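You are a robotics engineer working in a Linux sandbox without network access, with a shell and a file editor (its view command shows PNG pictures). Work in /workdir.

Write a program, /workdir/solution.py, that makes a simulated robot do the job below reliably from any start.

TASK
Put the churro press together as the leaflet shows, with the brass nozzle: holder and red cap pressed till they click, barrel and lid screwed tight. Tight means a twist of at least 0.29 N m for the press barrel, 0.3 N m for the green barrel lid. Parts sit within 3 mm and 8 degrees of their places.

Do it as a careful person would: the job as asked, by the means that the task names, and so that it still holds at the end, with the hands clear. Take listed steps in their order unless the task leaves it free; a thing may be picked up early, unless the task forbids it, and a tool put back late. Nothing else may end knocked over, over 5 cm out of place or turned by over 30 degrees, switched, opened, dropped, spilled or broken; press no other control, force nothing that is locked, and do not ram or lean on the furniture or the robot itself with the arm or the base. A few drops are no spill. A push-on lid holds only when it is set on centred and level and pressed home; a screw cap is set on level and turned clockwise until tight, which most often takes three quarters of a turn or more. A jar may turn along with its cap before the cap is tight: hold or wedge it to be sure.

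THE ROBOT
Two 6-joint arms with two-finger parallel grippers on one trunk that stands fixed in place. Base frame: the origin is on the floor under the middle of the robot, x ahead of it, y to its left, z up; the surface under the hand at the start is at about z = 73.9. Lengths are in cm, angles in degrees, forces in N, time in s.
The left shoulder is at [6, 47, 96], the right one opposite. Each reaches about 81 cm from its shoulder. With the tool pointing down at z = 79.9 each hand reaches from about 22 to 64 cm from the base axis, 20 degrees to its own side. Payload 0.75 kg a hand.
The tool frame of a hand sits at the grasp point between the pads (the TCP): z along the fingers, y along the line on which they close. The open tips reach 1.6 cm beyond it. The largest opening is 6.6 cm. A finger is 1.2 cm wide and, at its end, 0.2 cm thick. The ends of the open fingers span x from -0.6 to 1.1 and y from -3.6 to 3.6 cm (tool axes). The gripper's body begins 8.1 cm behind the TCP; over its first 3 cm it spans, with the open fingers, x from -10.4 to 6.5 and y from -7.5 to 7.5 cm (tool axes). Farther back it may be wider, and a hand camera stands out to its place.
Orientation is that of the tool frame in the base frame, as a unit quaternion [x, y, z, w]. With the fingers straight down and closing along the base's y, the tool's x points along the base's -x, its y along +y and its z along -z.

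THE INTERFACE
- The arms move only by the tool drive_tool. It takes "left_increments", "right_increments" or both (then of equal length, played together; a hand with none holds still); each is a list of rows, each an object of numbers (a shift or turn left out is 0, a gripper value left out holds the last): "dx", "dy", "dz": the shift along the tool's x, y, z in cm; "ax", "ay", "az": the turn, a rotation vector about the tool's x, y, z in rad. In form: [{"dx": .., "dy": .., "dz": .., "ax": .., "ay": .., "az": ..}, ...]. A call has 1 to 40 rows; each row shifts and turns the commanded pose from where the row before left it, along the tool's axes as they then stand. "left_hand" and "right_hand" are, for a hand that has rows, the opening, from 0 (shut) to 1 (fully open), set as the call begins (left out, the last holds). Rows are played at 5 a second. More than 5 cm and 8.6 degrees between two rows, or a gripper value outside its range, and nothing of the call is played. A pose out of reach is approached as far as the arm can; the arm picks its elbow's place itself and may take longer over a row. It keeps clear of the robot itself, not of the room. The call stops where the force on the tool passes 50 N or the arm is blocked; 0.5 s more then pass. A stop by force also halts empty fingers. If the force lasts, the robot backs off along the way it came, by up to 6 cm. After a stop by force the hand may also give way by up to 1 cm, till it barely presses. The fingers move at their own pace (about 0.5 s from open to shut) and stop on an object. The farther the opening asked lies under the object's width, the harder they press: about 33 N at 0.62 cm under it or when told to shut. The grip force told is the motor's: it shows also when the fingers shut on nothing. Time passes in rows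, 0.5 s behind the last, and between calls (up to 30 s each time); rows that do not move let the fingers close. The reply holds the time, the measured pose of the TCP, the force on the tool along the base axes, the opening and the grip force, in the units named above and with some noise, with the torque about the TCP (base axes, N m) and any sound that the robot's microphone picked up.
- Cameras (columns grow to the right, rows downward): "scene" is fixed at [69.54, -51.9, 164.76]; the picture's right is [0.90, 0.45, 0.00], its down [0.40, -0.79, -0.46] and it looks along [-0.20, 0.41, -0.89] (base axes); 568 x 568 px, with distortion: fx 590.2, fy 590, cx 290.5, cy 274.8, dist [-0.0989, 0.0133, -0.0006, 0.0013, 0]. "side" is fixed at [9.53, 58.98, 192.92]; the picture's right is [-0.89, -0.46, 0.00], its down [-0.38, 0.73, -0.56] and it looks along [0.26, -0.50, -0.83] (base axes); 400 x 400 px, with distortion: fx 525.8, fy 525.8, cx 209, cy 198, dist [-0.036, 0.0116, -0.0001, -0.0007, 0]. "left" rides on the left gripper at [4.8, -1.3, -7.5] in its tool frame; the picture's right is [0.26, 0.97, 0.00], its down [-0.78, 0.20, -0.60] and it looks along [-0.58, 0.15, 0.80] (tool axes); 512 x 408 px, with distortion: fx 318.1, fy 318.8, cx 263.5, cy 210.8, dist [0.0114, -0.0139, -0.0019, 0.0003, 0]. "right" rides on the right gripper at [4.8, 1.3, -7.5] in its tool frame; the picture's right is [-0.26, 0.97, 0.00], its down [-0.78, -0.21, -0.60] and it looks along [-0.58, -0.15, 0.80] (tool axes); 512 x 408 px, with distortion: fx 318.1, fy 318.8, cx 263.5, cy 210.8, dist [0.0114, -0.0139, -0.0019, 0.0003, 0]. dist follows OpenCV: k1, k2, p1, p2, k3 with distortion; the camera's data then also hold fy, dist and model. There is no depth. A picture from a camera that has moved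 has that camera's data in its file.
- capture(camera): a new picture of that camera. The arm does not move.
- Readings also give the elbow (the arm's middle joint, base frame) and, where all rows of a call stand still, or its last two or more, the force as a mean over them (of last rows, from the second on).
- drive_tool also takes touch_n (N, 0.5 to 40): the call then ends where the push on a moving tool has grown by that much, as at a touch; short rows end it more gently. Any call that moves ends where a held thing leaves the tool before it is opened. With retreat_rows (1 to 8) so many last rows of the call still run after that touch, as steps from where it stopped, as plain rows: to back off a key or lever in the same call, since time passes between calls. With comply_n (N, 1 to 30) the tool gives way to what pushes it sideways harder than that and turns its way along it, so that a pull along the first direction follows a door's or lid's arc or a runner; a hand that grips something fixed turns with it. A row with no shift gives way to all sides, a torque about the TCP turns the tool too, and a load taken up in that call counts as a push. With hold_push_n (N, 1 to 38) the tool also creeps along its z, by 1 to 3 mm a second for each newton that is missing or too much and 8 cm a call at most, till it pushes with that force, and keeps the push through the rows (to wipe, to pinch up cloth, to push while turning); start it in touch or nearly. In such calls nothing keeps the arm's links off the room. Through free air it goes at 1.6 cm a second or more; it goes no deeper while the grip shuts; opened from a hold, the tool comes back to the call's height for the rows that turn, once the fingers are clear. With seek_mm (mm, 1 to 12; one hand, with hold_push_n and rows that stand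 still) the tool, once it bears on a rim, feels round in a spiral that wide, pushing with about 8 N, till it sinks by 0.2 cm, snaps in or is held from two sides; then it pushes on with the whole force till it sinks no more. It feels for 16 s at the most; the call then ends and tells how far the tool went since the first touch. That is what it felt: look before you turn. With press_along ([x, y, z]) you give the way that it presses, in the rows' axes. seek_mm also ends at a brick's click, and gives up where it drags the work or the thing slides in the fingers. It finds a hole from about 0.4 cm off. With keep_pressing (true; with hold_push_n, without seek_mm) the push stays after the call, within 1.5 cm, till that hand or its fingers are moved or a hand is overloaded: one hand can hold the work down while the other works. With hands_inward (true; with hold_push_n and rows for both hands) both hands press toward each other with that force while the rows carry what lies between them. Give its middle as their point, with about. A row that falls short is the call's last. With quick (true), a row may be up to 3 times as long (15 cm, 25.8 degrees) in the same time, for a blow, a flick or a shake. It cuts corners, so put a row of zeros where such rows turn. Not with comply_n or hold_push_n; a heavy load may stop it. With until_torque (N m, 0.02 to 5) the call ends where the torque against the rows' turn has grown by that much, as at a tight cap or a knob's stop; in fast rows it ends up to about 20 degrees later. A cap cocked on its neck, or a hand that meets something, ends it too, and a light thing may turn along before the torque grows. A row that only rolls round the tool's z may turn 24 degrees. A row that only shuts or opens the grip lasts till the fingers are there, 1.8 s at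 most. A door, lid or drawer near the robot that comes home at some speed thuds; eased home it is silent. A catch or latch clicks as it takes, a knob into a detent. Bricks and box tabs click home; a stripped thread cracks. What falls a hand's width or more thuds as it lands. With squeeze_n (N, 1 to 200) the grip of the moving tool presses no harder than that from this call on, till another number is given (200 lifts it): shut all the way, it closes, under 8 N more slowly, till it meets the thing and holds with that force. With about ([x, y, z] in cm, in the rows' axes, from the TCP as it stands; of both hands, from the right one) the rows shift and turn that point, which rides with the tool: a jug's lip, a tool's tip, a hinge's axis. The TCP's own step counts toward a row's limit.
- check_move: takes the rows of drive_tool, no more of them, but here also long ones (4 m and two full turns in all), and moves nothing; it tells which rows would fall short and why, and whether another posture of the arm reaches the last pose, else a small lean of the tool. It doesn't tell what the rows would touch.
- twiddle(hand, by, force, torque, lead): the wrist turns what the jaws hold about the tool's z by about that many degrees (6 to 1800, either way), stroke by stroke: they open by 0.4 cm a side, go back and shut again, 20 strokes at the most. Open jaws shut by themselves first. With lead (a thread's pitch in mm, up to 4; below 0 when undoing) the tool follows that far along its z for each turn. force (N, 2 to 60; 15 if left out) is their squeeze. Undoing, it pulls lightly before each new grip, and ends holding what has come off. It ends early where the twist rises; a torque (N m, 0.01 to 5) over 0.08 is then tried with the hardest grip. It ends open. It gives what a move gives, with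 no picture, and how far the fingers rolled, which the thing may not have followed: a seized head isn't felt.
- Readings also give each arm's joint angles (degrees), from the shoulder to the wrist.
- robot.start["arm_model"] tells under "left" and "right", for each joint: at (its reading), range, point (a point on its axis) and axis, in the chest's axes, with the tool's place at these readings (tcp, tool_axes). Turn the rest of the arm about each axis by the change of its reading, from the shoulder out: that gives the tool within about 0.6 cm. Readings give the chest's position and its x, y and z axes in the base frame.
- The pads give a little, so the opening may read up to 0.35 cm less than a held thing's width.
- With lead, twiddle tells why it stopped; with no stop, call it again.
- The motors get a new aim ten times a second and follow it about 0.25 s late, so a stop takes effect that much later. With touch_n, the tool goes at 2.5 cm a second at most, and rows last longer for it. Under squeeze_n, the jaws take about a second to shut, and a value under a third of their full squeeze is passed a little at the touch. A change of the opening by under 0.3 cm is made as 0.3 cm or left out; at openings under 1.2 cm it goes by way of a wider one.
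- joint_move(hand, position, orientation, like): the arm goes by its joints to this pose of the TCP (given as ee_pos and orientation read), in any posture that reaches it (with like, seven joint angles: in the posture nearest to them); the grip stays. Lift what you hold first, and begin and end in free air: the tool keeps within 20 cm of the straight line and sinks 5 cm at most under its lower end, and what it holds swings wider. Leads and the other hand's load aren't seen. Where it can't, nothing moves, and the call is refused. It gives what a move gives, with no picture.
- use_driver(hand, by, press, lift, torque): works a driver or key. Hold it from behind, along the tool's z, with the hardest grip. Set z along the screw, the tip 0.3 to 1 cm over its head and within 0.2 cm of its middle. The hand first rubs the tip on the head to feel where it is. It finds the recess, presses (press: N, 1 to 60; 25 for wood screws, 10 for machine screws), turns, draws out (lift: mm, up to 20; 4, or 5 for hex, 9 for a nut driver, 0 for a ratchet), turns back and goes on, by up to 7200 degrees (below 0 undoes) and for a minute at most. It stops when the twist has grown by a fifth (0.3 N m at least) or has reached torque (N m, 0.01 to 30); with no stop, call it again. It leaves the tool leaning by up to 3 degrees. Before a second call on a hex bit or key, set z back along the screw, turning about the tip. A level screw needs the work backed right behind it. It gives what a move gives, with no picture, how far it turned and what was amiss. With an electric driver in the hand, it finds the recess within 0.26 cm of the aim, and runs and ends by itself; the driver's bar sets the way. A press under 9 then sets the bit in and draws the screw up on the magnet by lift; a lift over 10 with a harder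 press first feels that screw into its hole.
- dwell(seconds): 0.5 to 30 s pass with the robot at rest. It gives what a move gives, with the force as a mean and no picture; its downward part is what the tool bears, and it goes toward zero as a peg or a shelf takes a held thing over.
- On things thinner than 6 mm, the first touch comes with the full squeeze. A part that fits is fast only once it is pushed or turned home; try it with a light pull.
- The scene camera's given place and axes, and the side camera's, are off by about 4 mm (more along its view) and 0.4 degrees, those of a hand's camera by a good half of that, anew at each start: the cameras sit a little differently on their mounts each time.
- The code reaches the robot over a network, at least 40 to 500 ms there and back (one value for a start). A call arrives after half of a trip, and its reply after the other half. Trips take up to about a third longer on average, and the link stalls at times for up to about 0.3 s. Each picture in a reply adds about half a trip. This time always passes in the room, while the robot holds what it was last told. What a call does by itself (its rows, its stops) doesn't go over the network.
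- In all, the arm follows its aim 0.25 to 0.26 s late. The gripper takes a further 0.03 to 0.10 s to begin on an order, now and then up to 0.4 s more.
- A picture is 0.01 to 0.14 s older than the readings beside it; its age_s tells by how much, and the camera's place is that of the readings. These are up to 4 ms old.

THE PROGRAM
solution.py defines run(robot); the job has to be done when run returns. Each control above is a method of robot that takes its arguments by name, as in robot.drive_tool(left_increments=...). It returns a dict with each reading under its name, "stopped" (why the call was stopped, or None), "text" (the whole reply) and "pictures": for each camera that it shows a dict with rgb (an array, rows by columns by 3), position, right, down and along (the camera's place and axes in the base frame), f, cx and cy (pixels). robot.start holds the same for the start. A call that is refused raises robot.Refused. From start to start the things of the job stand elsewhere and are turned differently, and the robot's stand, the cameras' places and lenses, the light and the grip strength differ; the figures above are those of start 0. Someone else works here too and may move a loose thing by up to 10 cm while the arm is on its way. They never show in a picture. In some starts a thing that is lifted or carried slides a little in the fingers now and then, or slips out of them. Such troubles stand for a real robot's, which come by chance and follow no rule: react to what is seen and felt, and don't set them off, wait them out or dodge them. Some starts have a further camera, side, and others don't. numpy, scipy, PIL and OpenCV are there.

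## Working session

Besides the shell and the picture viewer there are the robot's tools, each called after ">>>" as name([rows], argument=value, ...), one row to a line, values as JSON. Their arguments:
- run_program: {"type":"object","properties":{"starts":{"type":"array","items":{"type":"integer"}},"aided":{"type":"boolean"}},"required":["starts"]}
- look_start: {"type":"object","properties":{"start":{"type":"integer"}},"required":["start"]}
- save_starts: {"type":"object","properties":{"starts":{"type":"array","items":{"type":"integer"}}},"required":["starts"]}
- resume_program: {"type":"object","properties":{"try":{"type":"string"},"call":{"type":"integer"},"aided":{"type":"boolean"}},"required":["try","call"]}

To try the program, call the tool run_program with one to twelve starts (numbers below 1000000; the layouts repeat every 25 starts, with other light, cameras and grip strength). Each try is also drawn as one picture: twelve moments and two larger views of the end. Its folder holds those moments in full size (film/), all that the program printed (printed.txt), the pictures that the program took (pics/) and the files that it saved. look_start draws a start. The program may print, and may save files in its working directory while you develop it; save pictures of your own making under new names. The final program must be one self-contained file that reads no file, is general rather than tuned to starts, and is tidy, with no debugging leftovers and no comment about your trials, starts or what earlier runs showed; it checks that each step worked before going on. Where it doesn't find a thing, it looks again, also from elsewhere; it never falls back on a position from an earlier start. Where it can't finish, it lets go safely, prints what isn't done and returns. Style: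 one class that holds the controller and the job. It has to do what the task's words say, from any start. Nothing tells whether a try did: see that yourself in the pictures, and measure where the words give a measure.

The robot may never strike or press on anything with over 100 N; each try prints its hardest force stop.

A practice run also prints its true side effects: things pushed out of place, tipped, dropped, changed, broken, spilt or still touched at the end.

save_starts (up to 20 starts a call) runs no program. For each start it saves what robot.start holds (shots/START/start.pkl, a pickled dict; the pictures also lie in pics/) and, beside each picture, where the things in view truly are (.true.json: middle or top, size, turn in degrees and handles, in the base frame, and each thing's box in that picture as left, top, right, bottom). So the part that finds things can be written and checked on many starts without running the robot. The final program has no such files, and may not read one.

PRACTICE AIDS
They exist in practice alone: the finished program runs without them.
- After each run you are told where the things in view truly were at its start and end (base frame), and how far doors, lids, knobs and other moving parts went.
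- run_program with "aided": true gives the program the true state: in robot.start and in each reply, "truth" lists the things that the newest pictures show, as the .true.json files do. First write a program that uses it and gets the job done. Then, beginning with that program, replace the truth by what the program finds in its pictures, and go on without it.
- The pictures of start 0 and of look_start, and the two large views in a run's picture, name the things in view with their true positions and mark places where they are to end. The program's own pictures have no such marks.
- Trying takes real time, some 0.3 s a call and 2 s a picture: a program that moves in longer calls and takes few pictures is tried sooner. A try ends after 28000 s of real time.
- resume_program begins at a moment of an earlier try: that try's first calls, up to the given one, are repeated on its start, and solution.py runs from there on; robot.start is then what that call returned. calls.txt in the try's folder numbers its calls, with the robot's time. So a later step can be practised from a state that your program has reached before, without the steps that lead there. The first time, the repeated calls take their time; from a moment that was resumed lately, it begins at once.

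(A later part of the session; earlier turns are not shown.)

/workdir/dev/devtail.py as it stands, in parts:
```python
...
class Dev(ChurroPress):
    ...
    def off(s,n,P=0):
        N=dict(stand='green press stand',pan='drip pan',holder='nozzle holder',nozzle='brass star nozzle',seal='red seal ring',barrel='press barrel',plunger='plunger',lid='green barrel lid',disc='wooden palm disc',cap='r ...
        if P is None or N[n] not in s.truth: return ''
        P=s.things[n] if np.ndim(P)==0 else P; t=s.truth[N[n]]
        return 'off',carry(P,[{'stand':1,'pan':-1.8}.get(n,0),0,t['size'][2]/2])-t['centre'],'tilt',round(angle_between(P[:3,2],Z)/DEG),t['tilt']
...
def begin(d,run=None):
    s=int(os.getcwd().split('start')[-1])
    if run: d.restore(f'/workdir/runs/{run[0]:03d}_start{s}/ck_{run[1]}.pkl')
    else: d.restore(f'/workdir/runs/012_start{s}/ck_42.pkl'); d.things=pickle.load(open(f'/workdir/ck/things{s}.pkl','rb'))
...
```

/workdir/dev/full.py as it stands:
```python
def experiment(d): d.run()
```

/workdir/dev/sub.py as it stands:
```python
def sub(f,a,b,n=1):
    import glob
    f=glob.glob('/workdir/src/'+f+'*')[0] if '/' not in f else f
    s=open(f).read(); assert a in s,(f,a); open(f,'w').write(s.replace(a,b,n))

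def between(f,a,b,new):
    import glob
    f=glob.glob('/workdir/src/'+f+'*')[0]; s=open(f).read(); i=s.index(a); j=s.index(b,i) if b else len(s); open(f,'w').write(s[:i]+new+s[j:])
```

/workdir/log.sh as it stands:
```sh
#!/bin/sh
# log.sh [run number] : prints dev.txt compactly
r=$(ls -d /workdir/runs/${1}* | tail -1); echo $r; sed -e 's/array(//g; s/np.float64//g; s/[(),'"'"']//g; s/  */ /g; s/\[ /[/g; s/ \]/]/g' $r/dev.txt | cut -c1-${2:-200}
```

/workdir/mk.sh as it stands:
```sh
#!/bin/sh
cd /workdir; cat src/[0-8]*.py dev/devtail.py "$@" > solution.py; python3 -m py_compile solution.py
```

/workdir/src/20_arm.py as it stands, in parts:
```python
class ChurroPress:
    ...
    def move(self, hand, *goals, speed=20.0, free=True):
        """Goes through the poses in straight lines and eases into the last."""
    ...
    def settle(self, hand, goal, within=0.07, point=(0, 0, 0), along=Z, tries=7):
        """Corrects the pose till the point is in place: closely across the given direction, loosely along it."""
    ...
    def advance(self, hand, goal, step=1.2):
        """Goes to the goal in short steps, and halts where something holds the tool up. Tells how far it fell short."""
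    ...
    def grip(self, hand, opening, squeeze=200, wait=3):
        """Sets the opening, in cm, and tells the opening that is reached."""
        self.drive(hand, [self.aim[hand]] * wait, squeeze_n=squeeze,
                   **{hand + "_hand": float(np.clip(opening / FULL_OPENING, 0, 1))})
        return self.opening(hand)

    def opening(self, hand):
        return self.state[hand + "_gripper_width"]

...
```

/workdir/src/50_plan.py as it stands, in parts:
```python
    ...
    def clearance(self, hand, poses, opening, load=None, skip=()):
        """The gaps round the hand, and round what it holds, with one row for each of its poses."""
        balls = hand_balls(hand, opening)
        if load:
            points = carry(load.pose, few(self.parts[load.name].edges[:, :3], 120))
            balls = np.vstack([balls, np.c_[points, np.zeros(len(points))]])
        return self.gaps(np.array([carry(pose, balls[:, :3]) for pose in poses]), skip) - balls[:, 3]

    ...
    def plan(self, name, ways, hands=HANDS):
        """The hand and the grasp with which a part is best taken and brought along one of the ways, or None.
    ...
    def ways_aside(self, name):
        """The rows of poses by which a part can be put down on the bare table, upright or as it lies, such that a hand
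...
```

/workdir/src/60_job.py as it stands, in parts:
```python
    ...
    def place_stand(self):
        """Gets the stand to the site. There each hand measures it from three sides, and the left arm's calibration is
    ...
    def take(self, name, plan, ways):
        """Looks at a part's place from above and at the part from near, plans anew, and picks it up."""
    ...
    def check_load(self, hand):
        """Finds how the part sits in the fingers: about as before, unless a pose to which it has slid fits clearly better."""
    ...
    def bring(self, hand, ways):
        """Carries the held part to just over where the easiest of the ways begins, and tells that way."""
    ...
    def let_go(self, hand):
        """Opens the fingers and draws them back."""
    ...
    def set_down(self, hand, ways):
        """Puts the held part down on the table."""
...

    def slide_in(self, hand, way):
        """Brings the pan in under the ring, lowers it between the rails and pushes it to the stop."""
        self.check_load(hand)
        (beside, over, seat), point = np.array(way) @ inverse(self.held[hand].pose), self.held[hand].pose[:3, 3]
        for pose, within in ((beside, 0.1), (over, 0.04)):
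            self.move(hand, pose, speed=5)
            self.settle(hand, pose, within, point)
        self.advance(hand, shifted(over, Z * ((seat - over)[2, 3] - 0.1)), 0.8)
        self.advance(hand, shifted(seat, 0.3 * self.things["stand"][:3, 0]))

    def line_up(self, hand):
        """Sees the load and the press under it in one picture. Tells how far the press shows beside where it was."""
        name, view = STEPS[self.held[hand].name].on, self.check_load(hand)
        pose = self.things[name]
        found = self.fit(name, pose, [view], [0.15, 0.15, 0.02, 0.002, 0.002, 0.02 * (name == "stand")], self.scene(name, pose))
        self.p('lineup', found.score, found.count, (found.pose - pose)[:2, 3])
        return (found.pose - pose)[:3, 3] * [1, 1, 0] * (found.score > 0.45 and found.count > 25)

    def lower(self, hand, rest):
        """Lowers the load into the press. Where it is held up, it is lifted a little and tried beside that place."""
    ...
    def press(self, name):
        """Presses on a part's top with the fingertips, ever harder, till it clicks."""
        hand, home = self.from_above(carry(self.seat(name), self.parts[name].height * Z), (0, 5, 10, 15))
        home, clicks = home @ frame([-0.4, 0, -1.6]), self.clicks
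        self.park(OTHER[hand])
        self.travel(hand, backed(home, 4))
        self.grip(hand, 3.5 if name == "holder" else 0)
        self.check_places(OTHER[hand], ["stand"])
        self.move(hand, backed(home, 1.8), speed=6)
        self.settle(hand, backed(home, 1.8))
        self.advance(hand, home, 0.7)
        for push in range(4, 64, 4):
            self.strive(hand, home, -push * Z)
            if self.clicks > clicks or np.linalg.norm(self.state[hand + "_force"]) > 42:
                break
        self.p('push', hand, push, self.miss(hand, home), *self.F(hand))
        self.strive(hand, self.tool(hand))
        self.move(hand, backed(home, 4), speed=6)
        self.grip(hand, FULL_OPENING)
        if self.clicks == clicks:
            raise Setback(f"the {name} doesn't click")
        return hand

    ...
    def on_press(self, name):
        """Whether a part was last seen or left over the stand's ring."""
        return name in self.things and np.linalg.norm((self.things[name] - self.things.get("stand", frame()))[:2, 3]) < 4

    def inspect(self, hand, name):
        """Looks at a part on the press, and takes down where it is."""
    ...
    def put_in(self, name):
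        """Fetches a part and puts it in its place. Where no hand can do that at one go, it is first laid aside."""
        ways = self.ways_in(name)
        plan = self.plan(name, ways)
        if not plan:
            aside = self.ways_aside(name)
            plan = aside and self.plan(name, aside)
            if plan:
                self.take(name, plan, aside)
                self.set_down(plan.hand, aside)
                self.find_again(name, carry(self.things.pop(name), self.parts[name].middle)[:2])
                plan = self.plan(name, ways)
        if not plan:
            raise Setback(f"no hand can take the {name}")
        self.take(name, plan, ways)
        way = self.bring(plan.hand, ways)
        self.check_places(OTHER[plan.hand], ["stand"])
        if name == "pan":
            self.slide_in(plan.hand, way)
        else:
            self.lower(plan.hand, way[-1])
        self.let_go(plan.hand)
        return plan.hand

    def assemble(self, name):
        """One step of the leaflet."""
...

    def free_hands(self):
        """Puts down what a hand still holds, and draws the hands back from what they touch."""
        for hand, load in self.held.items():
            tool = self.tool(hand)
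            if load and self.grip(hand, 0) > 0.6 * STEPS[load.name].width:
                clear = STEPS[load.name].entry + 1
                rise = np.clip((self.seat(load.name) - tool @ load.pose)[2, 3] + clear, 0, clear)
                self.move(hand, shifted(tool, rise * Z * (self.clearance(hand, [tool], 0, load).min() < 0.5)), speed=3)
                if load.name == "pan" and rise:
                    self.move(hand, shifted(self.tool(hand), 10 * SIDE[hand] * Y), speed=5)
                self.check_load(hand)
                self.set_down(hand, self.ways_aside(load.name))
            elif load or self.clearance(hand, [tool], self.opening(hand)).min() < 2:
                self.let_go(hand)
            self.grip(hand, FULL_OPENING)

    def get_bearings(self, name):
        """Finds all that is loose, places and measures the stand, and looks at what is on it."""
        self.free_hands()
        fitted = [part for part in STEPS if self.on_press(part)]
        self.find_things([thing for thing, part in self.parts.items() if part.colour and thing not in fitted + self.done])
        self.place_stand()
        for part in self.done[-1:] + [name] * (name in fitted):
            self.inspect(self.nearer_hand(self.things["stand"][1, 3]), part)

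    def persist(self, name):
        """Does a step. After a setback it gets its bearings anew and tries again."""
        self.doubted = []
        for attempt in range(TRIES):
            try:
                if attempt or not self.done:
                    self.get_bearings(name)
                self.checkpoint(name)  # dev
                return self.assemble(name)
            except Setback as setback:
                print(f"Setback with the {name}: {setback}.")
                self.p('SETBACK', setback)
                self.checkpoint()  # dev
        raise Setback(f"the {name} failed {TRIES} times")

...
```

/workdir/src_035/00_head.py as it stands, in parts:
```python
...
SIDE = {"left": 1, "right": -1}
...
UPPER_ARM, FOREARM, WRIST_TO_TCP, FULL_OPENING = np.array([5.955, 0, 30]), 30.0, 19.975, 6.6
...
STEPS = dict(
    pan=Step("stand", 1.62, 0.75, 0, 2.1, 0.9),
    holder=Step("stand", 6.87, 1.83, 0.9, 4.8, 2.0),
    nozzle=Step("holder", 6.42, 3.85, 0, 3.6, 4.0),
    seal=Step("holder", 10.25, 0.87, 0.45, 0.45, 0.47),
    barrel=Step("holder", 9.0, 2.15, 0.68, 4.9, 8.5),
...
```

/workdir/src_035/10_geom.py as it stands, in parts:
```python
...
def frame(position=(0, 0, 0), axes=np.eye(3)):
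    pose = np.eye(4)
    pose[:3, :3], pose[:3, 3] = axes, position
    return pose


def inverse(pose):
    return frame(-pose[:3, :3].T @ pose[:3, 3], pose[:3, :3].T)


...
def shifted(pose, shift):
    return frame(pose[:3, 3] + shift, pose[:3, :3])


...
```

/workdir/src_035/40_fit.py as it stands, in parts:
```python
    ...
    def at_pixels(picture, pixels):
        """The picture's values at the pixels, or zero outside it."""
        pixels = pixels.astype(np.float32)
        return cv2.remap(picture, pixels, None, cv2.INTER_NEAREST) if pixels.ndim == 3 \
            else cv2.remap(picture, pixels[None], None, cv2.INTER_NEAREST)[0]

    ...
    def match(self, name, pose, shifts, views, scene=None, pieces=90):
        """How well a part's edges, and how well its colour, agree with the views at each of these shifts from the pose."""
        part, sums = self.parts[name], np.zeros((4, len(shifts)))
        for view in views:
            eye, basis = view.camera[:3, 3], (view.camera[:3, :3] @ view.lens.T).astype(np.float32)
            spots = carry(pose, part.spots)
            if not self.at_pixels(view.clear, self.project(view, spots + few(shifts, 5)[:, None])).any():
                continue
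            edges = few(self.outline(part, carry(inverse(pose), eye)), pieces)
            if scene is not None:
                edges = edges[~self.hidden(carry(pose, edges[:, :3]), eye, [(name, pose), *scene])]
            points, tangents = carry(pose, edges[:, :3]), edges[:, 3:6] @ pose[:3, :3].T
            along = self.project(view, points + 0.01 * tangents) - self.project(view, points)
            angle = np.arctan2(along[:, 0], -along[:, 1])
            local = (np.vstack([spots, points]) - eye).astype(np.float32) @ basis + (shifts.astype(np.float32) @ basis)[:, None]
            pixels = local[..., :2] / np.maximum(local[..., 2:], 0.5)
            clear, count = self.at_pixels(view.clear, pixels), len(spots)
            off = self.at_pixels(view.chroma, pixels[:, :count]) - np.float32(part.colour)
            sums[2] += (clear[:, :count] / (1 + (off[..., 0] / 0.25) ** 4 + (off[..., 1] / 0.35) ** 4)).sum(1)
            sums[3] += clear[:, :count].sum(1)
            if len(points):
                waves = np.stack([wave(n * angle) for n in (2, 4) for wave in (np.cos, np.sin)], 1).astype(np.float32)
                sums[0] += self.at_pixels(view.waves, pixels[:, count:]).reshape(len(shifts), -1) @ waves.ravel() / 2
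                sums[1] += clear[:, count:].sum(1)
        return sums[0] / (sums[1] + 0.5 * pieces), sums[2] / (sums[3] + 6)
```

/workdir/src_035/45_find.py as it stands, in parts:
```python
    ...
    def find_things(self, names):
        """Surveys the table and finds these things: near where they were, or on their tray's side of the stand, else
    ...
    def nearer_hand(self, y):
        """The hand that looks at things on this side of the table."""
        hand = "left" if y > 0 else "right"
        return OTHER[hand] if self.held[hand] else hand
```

```bash
cd /workdir && cat > /tmp/e.py <<'EOF'
exec(open('dev/sub.py').read())
sub('40','''            off = self.at_pixels(view.chroma, pixels[:, :count]) - np.float32(part.colour)
            sums[2] += (clear[:, :count] / (1 + (off[..., 0] / 0.25) ** 4 + (off[..., 1] / 0.35) ** 4)).sum(1)
''','''            off = (self.at_pixels(view.chroma, pixels[:, :count]) - np.float32(part.colour)) / colour_range
            sums[2] += (clear[:, :count] / (1 + off[..., 0] ** 4 + off[..., 1] ** 4)).sum(1)
''')
sub('40','''        part, sums = self.parts[name], np.zeros((4, len(shifts)))
''','''        part, sums = self.parts[name], np.zeros((4, len(shifts)))
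        colour_range = np.float32([0.25, 0.35 + 0.8 * part.colour[0] ** 4])
''')
between('60','    def slide_in','    def line_up','''    def slide_in(self, hand, way):
        """Brings the pan in under the ring, lowers it between the rails and pushes it to the stop."""
        *leading, seat = way
        self.check_load(hand)
        for pose in leading:
            self.move(hand, pose @ inverse(self.held[hand].pose), speed=5)
            self.settle(hand, pose @ inverse(self.held[hand].pose), 0.1)
        self.lower(hand, seat @ frame(-0.5 * X))
        self.advance(hand, shifted(self.tool(hand), 0.8 * seat[:3, 0]))

''')
sub('60','''        self.take(name, plan, ways)
        way = self.bring(plan.hand, ways)
''','''        under_ring = name == "pan" and self.on_press(name)
        self.take(name, plan, ways)
        way = ways[0][1:] if under_ring else self.bring(plan.hand, ways)
''')
between('60','    def free_hands','    def persist','''    def free_hands(self):
        """Puts down what a hand still holds, and draws the hands back from what they touch."""
        for hand, load in self.held.items():
            tool = self.tool(hand)
            if load and self.grip(hand, 0) > 0.6 * STEPS[load.name].width:
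                seat = (self.seat(load.name) - tool @ load.pose)[:3, 3]
                if np.linalg.norm(seat[:2]) < 9 and seat[2] + STEPS[load.name].entry > -3.5:
                    clear = shifted(tool, (seat[2] + STEPS[load.name].entry + 1) * Z)
                    self.move(hand, clear, shifted(clear, (seat[1] + 10 * SIDE[hand]) * Y * (load.name == "pan")), speed=4)
                self.check_load(hand)
                self.set_down(hand, self.ways_aside(load.name))
            elif load or self.clearance(hand, [tool], self.opening(hand)).min() < 2:
                self.let_go(hand)
            self.grip(hand, FULL_OPENING)

    def get_bearings(self, name):
        """Finds all that is loose, places and measures the stand, and looks at the part if it was left on the press."""
        self.free_hands()
        fitted = self.done + [name] * int(self.on_press(name))
        self.find_things([thing for thing, part in self.parts.items() if part.colour and thing not in fitted])
        if name in fitted:
            self.things[name] = self.seat(name)
        self.place_stand()
        if name in fitted:
            self.inspect(self.nearer_hand(self.things["stand"][1, 3]), name)

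''')
sub('60','np.linalg.norm(self.state[hand + "_force"]) > 42','np.linalg.norm(self.state[hand + "_force"]) > 44')
EOF
python3 /tmp/e.py; python3 - <<'EOF'
import json,glob
for s in range(40):
    T={}
    for f in glob.glob(f'/workdir/shots/{s}/**/*.true.json',recursive=True):
        j=json.load(open(f)); j=j if isinstance(j,list) else j.get('things',j)
        for t in j: T[t['name']]=t
    print(s,[(n.split()[-1],t['tilt']) for n,t in T.items() if t.get('tilt',0)>3 and 'leaf' not in n],end='; ')
EOF
```

```text
0 [('nozzle', 6)]; 1 [('nozzle', 6)]; 2 [('nozzle', 6)]; 3 [('barrel', 89)]; 4 []; 5 []; 6 []; 7 []; 8 [('nozzle', 5), ('barrel', 89)]; 9 []; 10 [('barrel', 92)]; 11 []; 12 []; 13 [('barrel', 89)]; 14 [('nozzle', 5), ('barrel', 92)]; 15 []; 16 []; 17 [('barrel', 92)]; 18 []; 19 [('nozzle', 5)]; 20 [('nozzle', 6)]; 21 [('barrel', 92)]; 22 [('nozzle', 6), ('barrel', 92)]; 23 []; 24 [('nozzle', 5)]; 25 [('nozzle', 6)]; 26 [('nozzle', 6)]; 27 [('nozzle', 6)]; 28 [('barrel', 89)]; 29 []; 30 []; 31 []; 32 []; 33 [('nozzle', 5), ('barrel', 89)]; 34 []; 35 [('barrel', 92)]; 36 []; 37 []; 38 [('barrel', 89)]; 39 [('nozzle', 5), ('barrel', 92)]; 
```

```bash
cd /workdir && cat > dev/x_pan.py <<'EOF'
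def experiment(d):
    begin(d,(35,194)); d.assemble('pan')
EOF
./mk.sh dev/x_pan.py
```

```text
(no output)
```

>>> resume_program(try="035_start9", call=194, aided=true)

```text
start 9: the program ran to its end; ended at 514 s after 39 calls; force stops 0; side effects: none; picture: runs/039_start9/film.png
truly, at the start (base frame, cm): green press stand middle [53.8, -4.7, 78.1], turned -85.0 degrees; drip pan middle [54.2, 26.0, 75.8], turned -88.0 degrees; brass star nozzle middle [43.4, 26.8, 76.7], turned -34.0 degrees; red seal ring middle [45.9, 20.6, 74.8], turned -88.0 degrees; plunger middle [57.6, -30.6, 81.2], turned -140.0 degrees; wooden palm disc middle [57.2, -42.6, 75.2], turned -1.0 degrees; nozzle holder middle [48.1, -22.4, 76.1], turned -87.0 degrees; press barrel middle [59.1, -21.9, 80.1], turned -87.0 degrees; green barrel lid middle [48.6, -31.4, 75.4], turned -87.0 degrees; red end cap middle [50.8, -37.7, 75.2], turned 154.0 degrees; plain steel nozzle middle [49.9, 12.5, 76.9], turned -88.0 degrees; nozzle tray middle [52.7, 19.1, 76.1], turned -88.0 degrees; plunger tray middle [54.1, -31.6, 74.4], turned -87.0 degrees
truly, at the end (base frame, cm): green press stand middle [31.5, -2.7, 78.1], turned -86.0 degrees; drip pan middle [27.7, -2.9, 76.8], turned -86.0 degrees; brass star nozzle middle [43.4, 26.8, 76.7], turned -34.0 degrees; red seal ring middle [45.9, 20.6, 74.8], turned -88.0 degrees; plunger middle [57.6, -30.6, 81.2], turned -140.0 degrees; wooden palm disc middle [57.2, -42.6, 75.2], turned -1.0 degrees; nozzle holder middle [48.1, -22.4, 76.1], turned -87.0 degrees; press barrel middle [59.1, -21.9, 80.1], turned -87.0 degrees; green barrel lid middle [48.6, -31.4, 75.4], turned -87.0 degrees; red end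 cap middle [50.8, -37.7, 75.2], turned 154.0 degrees; plain steel nozzle middle [49.9, 12.5, 76.9], turned -88.0 degrees; nozzle tray middle [52.7, 19.1, 76.1], turned -88.0 degrees; plunger tray middle [54.1, -31.6, 74.4], turned -87.0 degrees; small teal t-shirt middle [61.6, 45.1, 77.6], its own corners (two of the hem, then the upper outer ends) [[55.0, 44.8, 74.3], [59.6, 45.2, 74.3], [65.1, 36.3, 75.0], [56.6, 50.0, 74.3]], the middle of its top edge [70.7, 43.2, 74.3], 18% lying open
```

```bash
cd /workdir && ./log.sh 039 190; cut -c1-62 runs/039*/moves.txt | tail -18
```

```text
/workdir/runs/039_start9
[196 464s] place pan 0.58 382
[196 464s] place stand 0.61 907
[198 466s] place stand 0.68 565
[199 466s] sight pan 0.54 0.4 0.67 [0.02 -0.16 0.07] off [-0.65 0.05 0.24] tilt 0 5
[199 466s] TAKE pan right 0.0 3.9 4.67
[205 478s] width 2.21 30.9 [0.09 -0.02 -0.02]
[207 479s] load pan 0.44 0.41 [-0.04 0.08 -0.05] [0.11 -1.1 0.26] off [-0.59 0.12 0.29] tilt 1 3
[208 479s] place stand 0.69 561
[209 479s] load pan 0.45 0.47 [-0.01 -0.01 -0.02] [0.08 -0.2 0.06] off [-0.58 0.11 0.31] tilt 2 3
[211 483s] load pan 0.43 0.43 [0.05 0.03 0.02] [0.15 0.7 -0.13] off [-0.64 0.16 0.26] tilt 1 3
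[211 483s] lineup 0.56 133 [0.06 0.03]
[221 494s] lower 0.02 believed [-1.36 0.21 1.66] [-0.16 -0.55] [1. 4.7 7.8] true [-1.4 0.09 1.65] 0.0 0
[233 513s] inspect pan 3 0.59 0.64 [-0. 0.1 -0.02] [-0.71 1.05] true [-1. 0.07 1.65] 0.0 0
201 r [ 0.    0.05 -4.09] -> [0.03 0.04 0.06] 1 [-0.05 -0.01  
202 r [ 0.02  0.02 -1.07] -> [ 0.17 -0.07 -0.12] 0 [-0.05 -0.0
203 r [ 0.19 -0.05 -1.19] -> [ 0.08 -0.16 -0.06] 0 [-0.05 -0.0
204 r [ 0.09 -0.16 -0.36] -> [ 0.08 -0.05 -0.04] 1 [-0.1   0.0
206 r [ 0.09 -0.02  2.48] -> [0.02 0.21 0.39] 1 [-0.05 -0.09 -
210 r [-0.5   0.39 -1.11] -> [ 0.09 -0.03  0.05] 1 [-0.08 -0.1
212 r [ 0.16 -0.02 -0.26] -> [0.06 0.01 0.04] 1 [-0.1  -0.14 -
213 r [0.06 0.01 0.04] -> [0.07 0.07 0.05] 1 [-0.11 -0.14 -0.1
214 r [0.07 0.07 0.05] -> [0.08 0.07 0.05] 1 [-0.11 -0.17 -0.1
215 r [0.08 0.07 0.05] -> [-0.04 -0.1   0.04] 1 [-0.11 -0.17 -
216 r [-0.04 -0.1   0.04] -> [-0.   -0.04 -0.07] 1 [-0.14 -0.1
217 r [-0.   -0.01 -0.41] -> [ 0.06 -0.03  0.02] 0 [-0.14 -0.1
218 r [ 0.06 -0.05 -0.38] -> [ 0.11  0.03 -0.06] 0 [-0.14 -0.1
219 r [ 0.1   0.02 -0.47] -> [ 0.   -0.08 -0.13] 0 [-0.14 -0.1
220 r [ 0.   -0.08 -0.23] -> [-0.01 -0.17 -0.17] 0 [-0.14 -0.1
222 r [0.8  0.06 0.  ] -> [ 0.37 -0.   -0.02] 0 [-0.14 -0.17  
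225 r [ 0.06 -0.07  2.  ] -> [-0.01 -0.   -0.05] 1 [-0.14 -0.0
227 r [ 0.07 -0.06  4.39] -> [-0.05 -0.02  0.06] 1 [-0.1  -0.0
```

```bash
cd /workdir && ./mk.sh dev/full.py
```

```text
(no output)
```

>>> run_program(starts=[55,60,61,62,64,65,67,68,70,72], aided=true)

```text
start 55: the program ran to its end; ended at 1643 s after 939 calls; force stops 4, the hardest at 72 N; side effects: none; picture: runs/040_start55/film.png
truly, at the start (base frame, cm): green press stand middle [55.0, -1.7, 78.7], turned -87.0 degrees; drip pan middle [50.9, 30.0, 76.4], turned -91.0 degrees; brass star nozzle middle [40.5, 13.1, 77.3], turned -24.0 degrees; red seal ring middle [42.4, 25.0, 75.4], turned -91.0 degrees; plunger middle [61.5, -24.4, 81.8], turned -84.0 degrees; wooden palm disc middle [64.0, -32.5, 75.8], turned 164.0 degrees; nozzle holder middle [50.5, -18.4, 76.7], turned 34.0 degrees; press barrel middle [60.6, -15.5, 80.7], turned -84.0 degrees; green barrel lid middle [53.5, -37.0, 76.0], turned 88.0 degrees; red end cap middle [42.6, -25.5, 75.2], turned -167.0 degrees; plain steel nozzle middle [46.1, 16.7, 77.5], turned -91.0 degrees; nozzle tray middle [49.2, 23.2, 76.7], turned -91.0 degrees; plunger tray middle [56.1, -25.5, 75.0], turned -84.0 degrees
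truly, at the end (base frame, cm): green press stand middle [30.4, -2.2, 78.7], turned -90.0 degrees; drip pan middle [26.6, -2.3, 77.4], turned -90.0 degrees; brass star nozzle middle [29.5, -2.3, 83.2], turned -147.0 degrees; red seal ring middle [29.5, -2.2, 85.1], turned -81.0 degrees; plunger middle [29.4, -2.4, 92.4], turned -42.0 degrees; wooden palm disc middle [62.4, -32.2, 75.8], turned 161.0 degrees; nozzle holder middle [29.4, -2.2, 82.9], turned 89.0 degrees; press barrel middle [29.4, -2.3, 89.1], turned -178.0 degrees; green barrel lid middle [29.4, -2.3, 94.7], turned 69.0 degrees; red end cap middle [42.6, -25.5, 75.2], turned -167.0 degrees; plunger tray middle [55.8, -24.5, 75.0], turned -87.0 degrees; red napkin middle [67.7, -50.6, 76.0], its own corners [[58.8, -44.7, 74.5], [57.4, -54.8, 74.5], [69.7, -62.8, 71.2], [78.3, -43.8, 74.5]], 31% lying open; plain steel nozzle middle [46.1, 16.7, 77.5], turned -91.0 degrees; nozzle tray middle [49.2, 23.2, 76.7], turned -91.0 degrees; small teal t-shirt middle [57.7, 50.3, 78.2], its own corners (two of the hem, then the upper outer ends) [[51.1, 49.5, 74.9], [55.7, 50.3, 74.9], [61.9, 41.8, 75.6], [52.4, 54.8, 74.9]], the middle of its top edge [67.0, 49.1, 74.9], 18% lying open; white washing tub middle [57.6, 49.6, 76.9], turned -84.0 degrees
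truly, parts that move: front door knob turns from 0 (shut) to 55 (open) degrees: -0 at the start, -0 to -0 on the way, -0 at the end
Setback with the disc: something is in the fingers' way.
Setback with the disc: the stand isn't where it should be.
Setback with the disc: the right arm stopped in row 11 (right hand): the force on the tool passed its limit at 58 N (the readings are from after the stop); the commanded pose is now the measured one.
Setback with the disc: the right arm stopped in row 3 (right hand): the force on the tool passed its limit at 61 N (the readings are from after the stop); the commanded pose is now the measured one.
Not done: disc, cap; the disc failed 4 times.

start 60: the program ran to its end; ended at 1706 s after 1032 calls; force stops 0; side effects: none; picture: runs/040_start60/film.png
truly, at the start (base frame, cm): green press stand middle [51.3, 0.9, 79.1], turned -85.0 degrees; drip pan middle [53.0, 31.7, 76.8], turned -98.0 degrees; brass star nozzle middle [40.1, 20.0, 77.7], turned -78.0 degrees; red seal ring middle [43.9, 27.9, 75.8], turned -98.0 degrees; plunger middle [55.9, -25.8, 82.2], turned 46.0 degrees; wooden palm disc middle [50.3, -34.0, 76.2], turned 165.0 degrees; nozzle holder middle [44.9, -12.7, 77.1], turned 64.0 degrees; press barrel middle [53.4, -15.7, 78.1], turned -48.0 degrees; green barrel lid middle [44.0, -23.0, 76.4], turned -97.0 degrees; red end cap middle [40.5, -29.9, 76.2], turned 129.0 degrees; plunger tray middle [49.4, -24.2, 75.4], turned -97.0 degrees; plain steel nozzle middle [46.4, 19.3, 77.9], turned -98.0 degrees; nozzle tray middle [50.4, 25.3, 77.1], turned -98.0 degrees
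truly, at the end (base frame, cm): green press stand middle [30.4, -2.2, 79.1], turned -92.0 degrees; drip pan middle [26.6, -2.0, 77.8], turned -94.0 degrees; brass star nozzle middle [29.4, -2.3, 83.5], turned -97.0 degrees; red seal ring middle [29.4, -2.3, 85.4], turned -123.0 degrees; plunger middle [29.4, -2.1, 92.7], turned 74.0 degrees; wooden palm disc middle [29.4, -2.1, 97.8], turned -167.0 degrees; nozzle holder middle [29.4, -2.2, 83.3], turned 86.0 degrees; press barrel middle [29.4, -2.2, 89.5], turned -176.0 degrees; green barrel lid middle [29.4, -2.2, 95.1], turned -73.0 degrees; red end cap middle [29.4, -2.1, 99.5], turned -175.0 degrees; plain steel nozzle middle [46.4, 19.3, 77.9], turned -98.0 degrees; plunger tray middle [49.4, -24.2, 75.4], turned -97.0 degrees; nozzle tray middle [50.4, 25.3, 77.1], turned -98.0 degrees; red napkin middle [55.7, -52.9, 77.3], its own corners [[47.7, -46.2, 74.9], [47.9, -56.6, 74.9], [55.0, -62.5, 72.6], [67.1, -46.0, 74.9]], 29% lying open
truly, parts that move: front door knob turns from 0 (shut) to 55 (open) degrees: -0 at the start, -0 to -0 on the way, -0 at the end; front door latch bolt slides from 0 (shut) to 13 (open) mm: -0 at the start, -0 to -0 on the way, -0 at the end
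Setback with the seal: the seal doesn't sit in its place.

start 61: the program ran to its end; ended at 1371 s after 958 calls; force stops 0; side effects: none; picture: runs/040_start61/film.png
truly, at the start (base frame, cm): green press stand middle [52.3, 3.4, 79.3], turned -92.0 degrees; drip pan middle [56.0, 35.1, 77.0], turned -92.0 degrees; brass star nozzle middle [43.7, 13.9, 77.3], turned 87.0 degrees; red seal ring middle [47.3, 30.3, 76.0], turned -92.0 degrees; plunger middle [60.1, -19.5, 82.4], turned 179.0 degrees; wooden palm disc middle [50.8, -29.5, 76.4], turned 164.0 degrees; nozzle holder middle [45.9, -9.9, 77.3], turned -11.0 degrees; press barrel middle [58.5, -11.7, 81.3], turned -92.0 degrees; green barrel lid middle [47.2, -20.4, 76.6], turned -92.0 degrees; red end cap middle [43.6, -27.4, 76.4], turned 57.0 degrees; plain steel nozzle middle [50.9, 22.0, 78.1], turned -92.0 degrees; nozzle tray middle [54.1, 28.4, 77.3], turned -92.0 degrees; plunger tray middle [52.7, -21.1, 75.6], turned -92.0 degrees
truly, at the end (base frame, cm): green press stand middle [30.7, -2.9, 79.3], turned -85.0 degrees; drip pan middle [26.9, -3.2, 78.0], turned -86.0 degrees; brass star nozzle middle [29.7, -3.1, 83.7], turned 63.0 degrees; red seal ring middle [29.7, -3.1, 85.6], turned -77.0 degrees; plunger middle [29.6, -3.1, 92.9], turned -144.0 degrees; wooden palm disc middle [29.6, -3.1, 98.0], turned -167.0 degrees; nozzle holder middle [29.7, -3.0, 83.5], turned -87.0 degrees; press barrel middle [29.7, -3.0, 89.7], turned 178.0 degrees; green barrel lid middle [29.6, -3.0, 95.3], turned -62.0 degrees; red end cap middle [29.6, -3.1, 99.7], turned 107.0 degrees; plain steel nozzle middle [50.9, 22.0, 78.1], turned -92.0 degrees; nozzle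 tray middle [54.1, 28.4, 77.3], turned -92.0 degrees; plunger tray middle [52.7, -21.1, 75.6], turned -92.0 degrees

start 62: the program ran to its end; ended at 1388 s after 876 calls; force stops 0; side effects: none; picture: runs/040_start62/film.png
truly, at the start (base frame, cm): green press stand middle [50.8, 2.5, 78.9], turned -87.0 degrees; drip pan middle [51.3, 35.3, 76.5], turned -87.0 degrees; brass star nozzle middle [54.6, 13.9, 76.9], turned 8.0 degrees; red seal ring middle [43.0, 29.8, 75.6], turned -87.0 degrees; plunger middle [53.2, -18.6, 82.0], turned -170.0 degrees; wooden palm disc middle [56.3, -29.3, 75.9], turned -46.0 degrees; nozzle holder middle [45.1, -10.3, 76.8], turned -163.0 degrees; press barrel middle [57.2, -11.3, 80.9], turned -87.0 degrees; green barrel lid middle [46.6, -27.8, 76.2], turned -161.0 degrees; red end cap middle [39.0, -16.3, 75.3], turned -9.0 degrees; plunger tray middle [52.1, -21.0, 75.1], turned -87.0 degrees; plain steel nozzle middle [47.2, 21.8, 77.7], turned -87.0 degrees; nozzle tray middle [49.9, 28.4, 76.8], turned -87.0 degrees; red napkin middle [62.3, -49.0, 77.0], its own corners [[53.7, -43.1, 74.6], [54.8, -53.4, 74.6], [62.6, -58.6, 72.3], [72.9, -40.9, 74.6]], 29% lying open
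truly, at the end (base frame, cm): green press stand middle [31.6, -2.6, 78.9], turned -92.0 degrees; drip pan middle [27.8, -2.4, 77.5], turned -92.0 degrees; brass star nozzle middle [30.6, -2.5, 83.3], turned -26.0 degrees; red seal ring middle [30.6, -2.5, 85.2], turned -92.0 degrees; plunger middle [30.6, -2.5, 92.5], turned -138.0 degrees; wooden palm disc middle [30.6, -2.5, 97.5], turned -18.0 degrees; nozzle holder middle [30.6, -2.6, 83.0], turned -94.0 degrees; press barrel middle [30.6, -2.6, 89.2], turned 176.0 degrees; green barrel lid middle [30.5, -2.6, 94.8], turned -133.0 degrees; red end cap middle [30.6, -2.5, 99.2], turned 32.0 degrees; plain steel nozzle middle [47.2, 21.8, 77.7], turned -87.0 degrees; nozzle tray middle [49.9, 28.4, 76.8], turned -87.0 degrees; plunger tray middle [52.2, -21.2, 75.1], turned -87.0 degrees

start 64: the program ran to its end; ended at 2089 s after 1232 calls; force stops 0; side effects: none; picture: runs/040_start64/film.png
truly, at the start (base frame, cm): green press stand middle [50.3, -7.3, 78.7], turned -89.0 degrees; drip pan middle [50.5, 25.5, 76.3], turned -89.0 degrees; brass star nozzle middle [58.4, 14.1, 77.3], turned 94.0 degrees; red seal ring middle [42.1, 20.3, 75.4], turned -89.0 degrees; plunger middle [52.2, -31.8, 81.8], turned 144.0 degrees; wooden palm disc middle [55.0, -39.6, 75.7], turned -89.0 degrees; nozzle holder middle [41.2, -20.2, 76.6], turned -64.0 degrees; press barrel middle [51.6, -22.0, 77.6], turned -170.0 degrees; green barrel lid middle [41.9, -31.5, 76.0], turned 149.0 degrees; red end cap middle [45.9, -41.8, 75.7], turned 76.0 degrees; plain steel nozzle middle [46.0, 12.1, 77.5], turned -89.0 degrees; nozzle tray middle [48.9, 18.6, 76.6], turned -89.0 degrees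; plunger tray middle [49.4, -30.9, 74.9], turned -89.0 degrees; churro press leaflet middle [73.3, -15.8, 87.6], turned -89.0 degrees
truly, at the end (base frame, cm): green press stand middle [30.2, -2.3, 78.7], turned -89.0 degrees; drip pan middle [26.4, -2.3, 77.3], turned -89.0 degrees; red seal ring middle [29.1, -2.3, 85.0], turned -85.0 degrees; plunger middle [29.3, -2.3, 92.3], turned -168.0 degrees; wooden palm disc middle [29.3, -2.3, 97.3], turned -26.0 degrees; nozzle holder middle [29.2, -2.3, 82.8], turned -90.0 degrees; press barrel middle [29.2, -2.3, 89.0], turned -134.0 degrees; green barrel lid middle [29.2, -2.3, 94.6], turned -171.0 degrees; red end cap middle [29.3, -2.3, 99.0], turned 137.0 degrees; plunger tray middle [49.4, -30.8, 74.9], turned -89.0 degrees; plain steel nozzle middle [46.0, 12.1, 77.5], turned -89.0 degrees; small teal t-shirt middle [58.3, 44.5, 78.1], its own corners (two of the hem, then the upper outer ends) [[51.7, 44.3, 74.8], [56.3, 44.6, 74.8], [61.7, 35.6, 75.6], [53.4, 49.5, 74.8]], the middle of its top edge [67.4, 42.4, 74.9], 18% lying open; nozzle tray middle [48.9, 18.6, 76.6], turned -89.0 degrees; white washing tub middle [58.1, 43.7, 76.8], turned -89.0 degrees
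Setback with the pan: the pan doesn't sit in its place.
Setback with the pan: the pan doesn't sit in its place.
Setback with the barrel: the barrel isn't where it was.

start 65: the program ran to its end; ended at 1321 s after 892 calls; force stops 0; side effects: none; picture: runs/040_start65/film.png
truly, at the start (base frame, cm): green press stand middle [53.9, -8.2, 78.1], turned 95.0 degrees; drip pan middle [59.7, 23.3, 75.7], turned -98.0 degrees; brass star nozzle middle [61.0, 9.7, 76.9], turned -98.0 degrees; red seal ring middle [50.5, 19.5, 74.8], turned -98.0 degrees; plunger middle [55.1, -33.3, 81.2], turned 18.0 degrees; wooden palm disc middle [51.8, -42.6, 75.1], turned -92.0 degrees; nozzle holder middle [47.7, -22.8, 76.0], turned -94.0 degrees; press barrel middle [58.7, -23.5, 80.1], turned -94.0 degrees; green barrel lid middle [47.1, -31.8, 75.4], turned -94.0 degrees; red end cap middle [43.0, -37.7, 75.1], turned 171.0 degrees; plain steel nozzle middle [53.1, 10.8, 76.9], turned -98.0 degrees; nozzle tray middle [57.0, 16.8, 76.0], turned -98.0 degrees; plunger tray middle [52.6, -32.6, 74.3], turned -94.0 degrees
truly, at the end (base frame, cm): green press stand middle [29.0, -2.4, 78.1], turned 88.0 degrees; drip pan middle [32.8, -2.5, 76.7], turned 87.0 degrees; brass star nozzle middle [29.9, -2.4, 82.5], turned -86.0 degrees; red seal ring middle [30.0, -2.4, 84.4], turned -92.0 degrees; plunger middle [30.0, -2.4, 91.7], turned 65.0 degrees; wooden palm disc middle [30.0, -2.4, 96.8], turned -61.0 degrees; nozzle holder middle [30.0, -2.4, 82.2], turned -93.0 degrees; press barrel middle [30.0, -2.4, 88.4], turned 171.0 degrees; green barrel lid middle [30.0, -2.4, 94.0], turned -80.0 degrees; red end cap middle [30.0, -2.4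, 98.5], turned -116.0 degrees; plunger tray middle [52.6, -32.6, 74.3], turned -94.0 degrees; plain steel nozzle middle [53.1, 10.8, 76.9], turned -98.0 degrees

start 67: the program ran to its end; ended at 1674 s after 538 calls; force stops 0; side effects: cp pan is still touched; picture: runs/040_start67/film.png
truly, at the start (base frame, cm): green press stand middle [48.7, 6.1, 79.0], turned -84.0 degrees; drip pan middle [49.6, 37.4, 76.7], turned -91.0 degrees; brass star nozzle middle [54.0, 18.8, 77.6], turned -155.0 degrees; red seal ring middle [41.0, 32.4, 75.7], turned -91.0 degrees; plunger middle [56.0, -18.1, 82.1], turned -79.0 degrees; wooden palm disc middle [56.4, -26.3, 76.1], turned -31.0 degrees; nozzle holder middle [45.1, -9.8, 77.0], turned 89.0 degrees; press barrel middle [56.3, -11.2, 77.9], turned -140.0 degrees; green barrel lid middle [45.6, -20.0, 76.3], turned -79.0 degrees; red end cap middle [39.7, -26.4, 75.5], turned 89.0 degrees; plain steel nozzle middle [44.7, 24.2, 77.8], turned -91.0 degrees; nozzle tray middle [47.8, 30.6, 77.0], turned -91.0 degrees; plunger tray middle [51.1, -19.4, 75.3], turned -79.0 degrees
truly, at the end (base frame, cm): green press stand middle [29.7, -1.0, 79.0], turned -86.0 degrees; drip pan middle [-1.2, -24.4, 84.3], turned -103.0 degrees; brass star nozzle middle [54.0, 18.8, 77.6], turned -155.0 degrees; red seal ring middle [41.0, 32.4, 75.7], turned -91.0 degrees; plunger middle [56.0, -18.1, 82.1], turned -79.0 degrees; wooden palm disc middle [56.5, -26.3, 76.1], turned -31.0 degrees; nozzle holder middle [45.1, -9.9, 77.0], turned 89.0 degrees; press barrel middle [56.3, -11.2, 77.9], turned -140.0 degrees; green barrel lid middle [45.6, -20.1, 76.3], turned -79.0 degrees; red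 end cap middle [39.7, -26.4, 75.5], turned 89.0 degrees; plain steel nozzle middle [44.7, 24.2, 77.8], turned -91.0 degrees; nozzle tray middle [47.8, 30.6, 77.0], turned -91.0 degrees; small teal t-shirt middle [57.7, 56.3, 78.4], its own corners (two of the hem, then the upper outer ends) [[51.1, 55.9, 75.2], [55.8, 56.4, 75.2], [61.4, 47.5, 75.9], [52.8, 61.1, 75.2]], the middle of its top edge [66.9, 54.4, 75.2], 18% lying open
Setback with the pan: the pan doesn't sit in its place.
Setback with the pan: the pan doesn't go in.
Setback with the pan: the right arm can't reach [ -6.  -26.5 108.5].
Setback with the pan: the right arm can't reach [ -5.9 -26.4 108.5].
Not done: pan, holder, nozzle, seal, barrel, plunger, lid, disc, cap; the pan failed 4 times.

start 68: the program ran to its end; ended at 835 s after 402 calls; force stops 0; side effects: none; picture: runs/040_start68/film.png
truly, at the start (base frame, cm): green press stand middle [45.2, -0.8, 79.0], turned 97.0 degrees; drip pan middle [52.9, 30.1, 76.7], turned -86.0 degrees; brass star nozzle middle [43.8, 14.9, 77.6], turned -170.0 degrees; red seal ring middle [44.8, 24.4, 75.7], turned -86.0 degrees; plunger middle [63.6, -24.4, 82.1], turned 133.0 degrees; wooden palm disc middle [57.5, -37.3, 76.1], turned 119.0 degrees; nozzle holder middle [50.7, -19.0, 77.0], turned 8.0 degrees; press barrel middle [60.4, -16.4, 81.0], turned -85.0 degrees; green barrel lid middle [50.2, -26.2, 76.3], turned -85.0 degrees; red end cap middle [44.2, -36.0, 75.5], turned -111.0 degrees; plain steel nozzle middle [49.2, 16.5, 77.8], turned -86.0 degrees; nozzle tray middle [51.7, 23.2, 77.0], turned -86.0 degrees; plunger tray middle [55.7, -26.3, 75.3], turned -85.0 degrees
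truly, at the end (base frame, cm): green press stand middle [42.5, 1.1, 79.7], turned 122.0 degrees; drip pan middle [52.9, 30.4, 76.7], turned -86.0 degrees; brass star nozzle middle [43.6, 15.3, 77.6], turned -171.0 degrees; red seal ring middle [44.8, 24.8, 75.7], turned -86.0 degrees; plunger middle [63.6, -24.4, 82.1], turned 133.0 degrees; wooden palm disc middle [57.5, -37.3, 76.1], turned 119.0 degrees; nozzle holder middle [50.7, -19.0, 77.0], turned 8.0 degrees; press barrel middle [60.4, -16.4, 81.0], turned -85.0 degrees; green barrel lid middle [50.2, -26.2, 76.3], turned -85.0 degrees; red end cap middle [44.2, -36.0, 75.5], turned -111.0 degrees; plain steel nozzle middle [49.1, 16.9, 77.8], turned -87.0 degrees; nozzle tray middle [51.7, 23.5, 77.0], turned -87.0 degrees; plunger tray middle [55.7, -26.3, 75.3], turned -85.0 degrees; small teal t-shirt middle [59.2, 49.5, 78.5], its own corners (two of the hem, then the upper outer ends) [[52.6, 48.8, 75.2], [57.2, 49.5, 75.2], [63.2, 40.9, 75.9], [54.0, 54.1, 75.2]], the middle of its top edge [68.4, 48.0, 75.2], 18% lying open
Setback with the pan: the stand hasn't come along.
Setback with the pan: the stand isn't where it was.
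Setback with the pan: the stand isn't where it was.
Setback with the pan: the stand isn't where it was.
Not done: pan, holder, nozzle, seal, barrel, plunger, lid, disc, cap; the pan failed 4 times.

start 70: the program ran to its end; ended at 2282 s after 1161 calls; force stops 0; side effects: none; picture: runs/040_start70/film.png
truly, at the start (base frame, cm): green press stand middle [54.6, -0.3, 79.0], turned -82.0 degrees; drip pan middle [52.7, 29.0, 76.6], turned -84.0 degrees; brass star nozzle middle [61.9, 15.3, 77.6], turned 19.0 degrees; red seal ring middle [44.8, 23.0, 75.7], turned -84.0 degrees; plunger middle [58.2, -25.0, 82.1], turned -117.0 degrees; wooden palm disc middle [63.5, -32.8, 76.0], turned -46.0 degrees; nozzle holder middle [52.6, -16.4, 76.9], turned 46.0 degrees; press barrel middle [61.4, -17.2, 81.0], turned -84.0 degrees; green barrel lid middle [54.1, -34.0, 76.3], turned -13.0 degrees; red end cap middle [44.3, -35.6, 75.4], turned -81.0 degrees; plain steel nozzle middle [49.4, 15.3, 77.8], turned -84.0 degrees; nozzle tray middle [51.7, 22.1, 76.9], turned -84.0 degrees
truly, at the end (base frame, cm): green press stand middle [30.7, -2.7, 79.0], turned -94.0 degrees; drip pan middle [26.9, -2.4, 77.6], turned -95.0 degrees; brass star nozzle middle [29.7, -2.7, 83.4], turned -68.0 degrees; red seal ring middle [29.7, -2.7, 85.3], turned -63.0 degrees; plunger middle [29.6, -2.6, 92.6], turned -75.0 degrees; wooden palm disc middle [29.6, -2.6, 97.6], turned 12.0 degrees; nozzle holder middle [29.7, -2.6, 83.1], turned 85.0 degrees; press barrel middle [29.6, -2.6, 89.3], turned -168.0 degrees; green barrel lid middle [29.6, -2.6, 94.9], turned 37.0 degrees; red end cap middle [29.6, -2.6, 99.3], turned 42.0 degrees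; plain steel nozzle middle [49.3, 15.3, 77.8], turned -84.0 degrees; nozzle tray middle [51.6, 22.0, 76.9], turned -84.0 degrees; small teal t-shirt middle [58.6, 48.7, 78.4], its own corners (two of the hem, then the upper outer ends) [[52.1, 47.8, 75.1], [56.7, 48.6, 75.1], [62.8, 40.1, 75.9], [53.3, 53.2, 75.1]], the middle of its top edge [67.9, 47.4, 75.2], 18% lying open; plunger tray middle [56.9, -27.2, 75.2], turned -84.0 degrees; white washing tub middle [58.5, 47.9, 77.1], turned -84.0 degrees
Setback with the nozzle: the nozzle doesn't go in.

start 72: the program ran to its end; ended at 1718 s after 1011 calls; force stops 0; side effects: none; picture: runs/040_start72/film.png
truly, at the start (base frame, cm): green press stand middle [49.3, 13.4, 79.3], turned -81.0 degrees; drip pan middle [48.7, 44.2, 77.0], turned -88.0 degrees; brass star nozzle middle [56.8, 30.6, 78.0], turned 49.0 degrees; red seal ring middle [40.3, 38.8, 76.0], turned -88.0 degrees; plunger middle [54.4, -13.5, 82.4], turned -33.0 degrees; wooden palm disc middle [58.0, -20.4, 76.4], turned -81.0 degrees; nozzle holder middle [41.8, -3.4, 77.3], turned 53.0 degrees; press barrel middle [52.8, -7.9, 78.2], turned -118.0 degrees; green barrel lid middle [46.2, -16.0, 76.6], turned 78.0 degrees; red end cap middle [44.0, -25.8, 76.4], turned 178.0 degrees; plunger tray middle [51.2, -12.5, 75.6], turned -81.0 degrees; plain steel nozzle middle [44.4, 30.7, 78.1], turned -88.0 degrees; nozzle tray middle [47.2, 37.3, 77.3], turned -88.0 degrees
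truly, at the end (base frame, cm): green press stand middle [29.7, -1.0, 79.3], turned -88.0 degrees; drip pan middle [25.9, -1.2, 78.0], turned -89.0 degrees; brass star nozzle middle [28.7, -1.0, 83.7], turned 0.0 degrees; red seal ring middle [28.7, -1.0, 85.6], turned -102.0 degrees; plunger middle [28.8, -1.0, 92.9], turned -2.0 degrees; wooden palm disc middle [28.8, -1.0, 98.0], turned -45.0 degrees; nozzle holder middle [28.7, -1.0, 83.5], turned 90.0 degrees; press barrel middle [28.7, -1.0, 89.7], turned -72.0 degrees; green barrel lid middle [28.8, -1.0, 95.3], turned 91.0 degrees; red end cap middle [28.8, -1.0, 99.7], turned -30.0 degrees; plain steel nozzle middle [44.4, 30.7, 78.1], turned -88.0 degrees; nozzle tray middle [47.2, 37.3, 77.3], turned -88.0 degrees; red napkin middle [59.7, -40.9, 77.5], its own corners [[51.1, -34.9, 75.0], [52.2, -45.3, 75.0], [59.9, -50.6, 72.8], [70.3, -33.0, 75.1]], 29% lying open
truly, parts that move: front door knob turns from 0 (shut) to 55 (open) degrees: -0 at the start, -0 to -0 on the way, -0 at the end; front door latch bolt slides from 0 (shut) to 13 (open) mm: -0 at the start, -0 to -0 on the way, -0 at the end
Setback with the lid: the right arm stopped in row 10 (right hand): the held thing left the tool; the commanded pose is now the measured one.
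```

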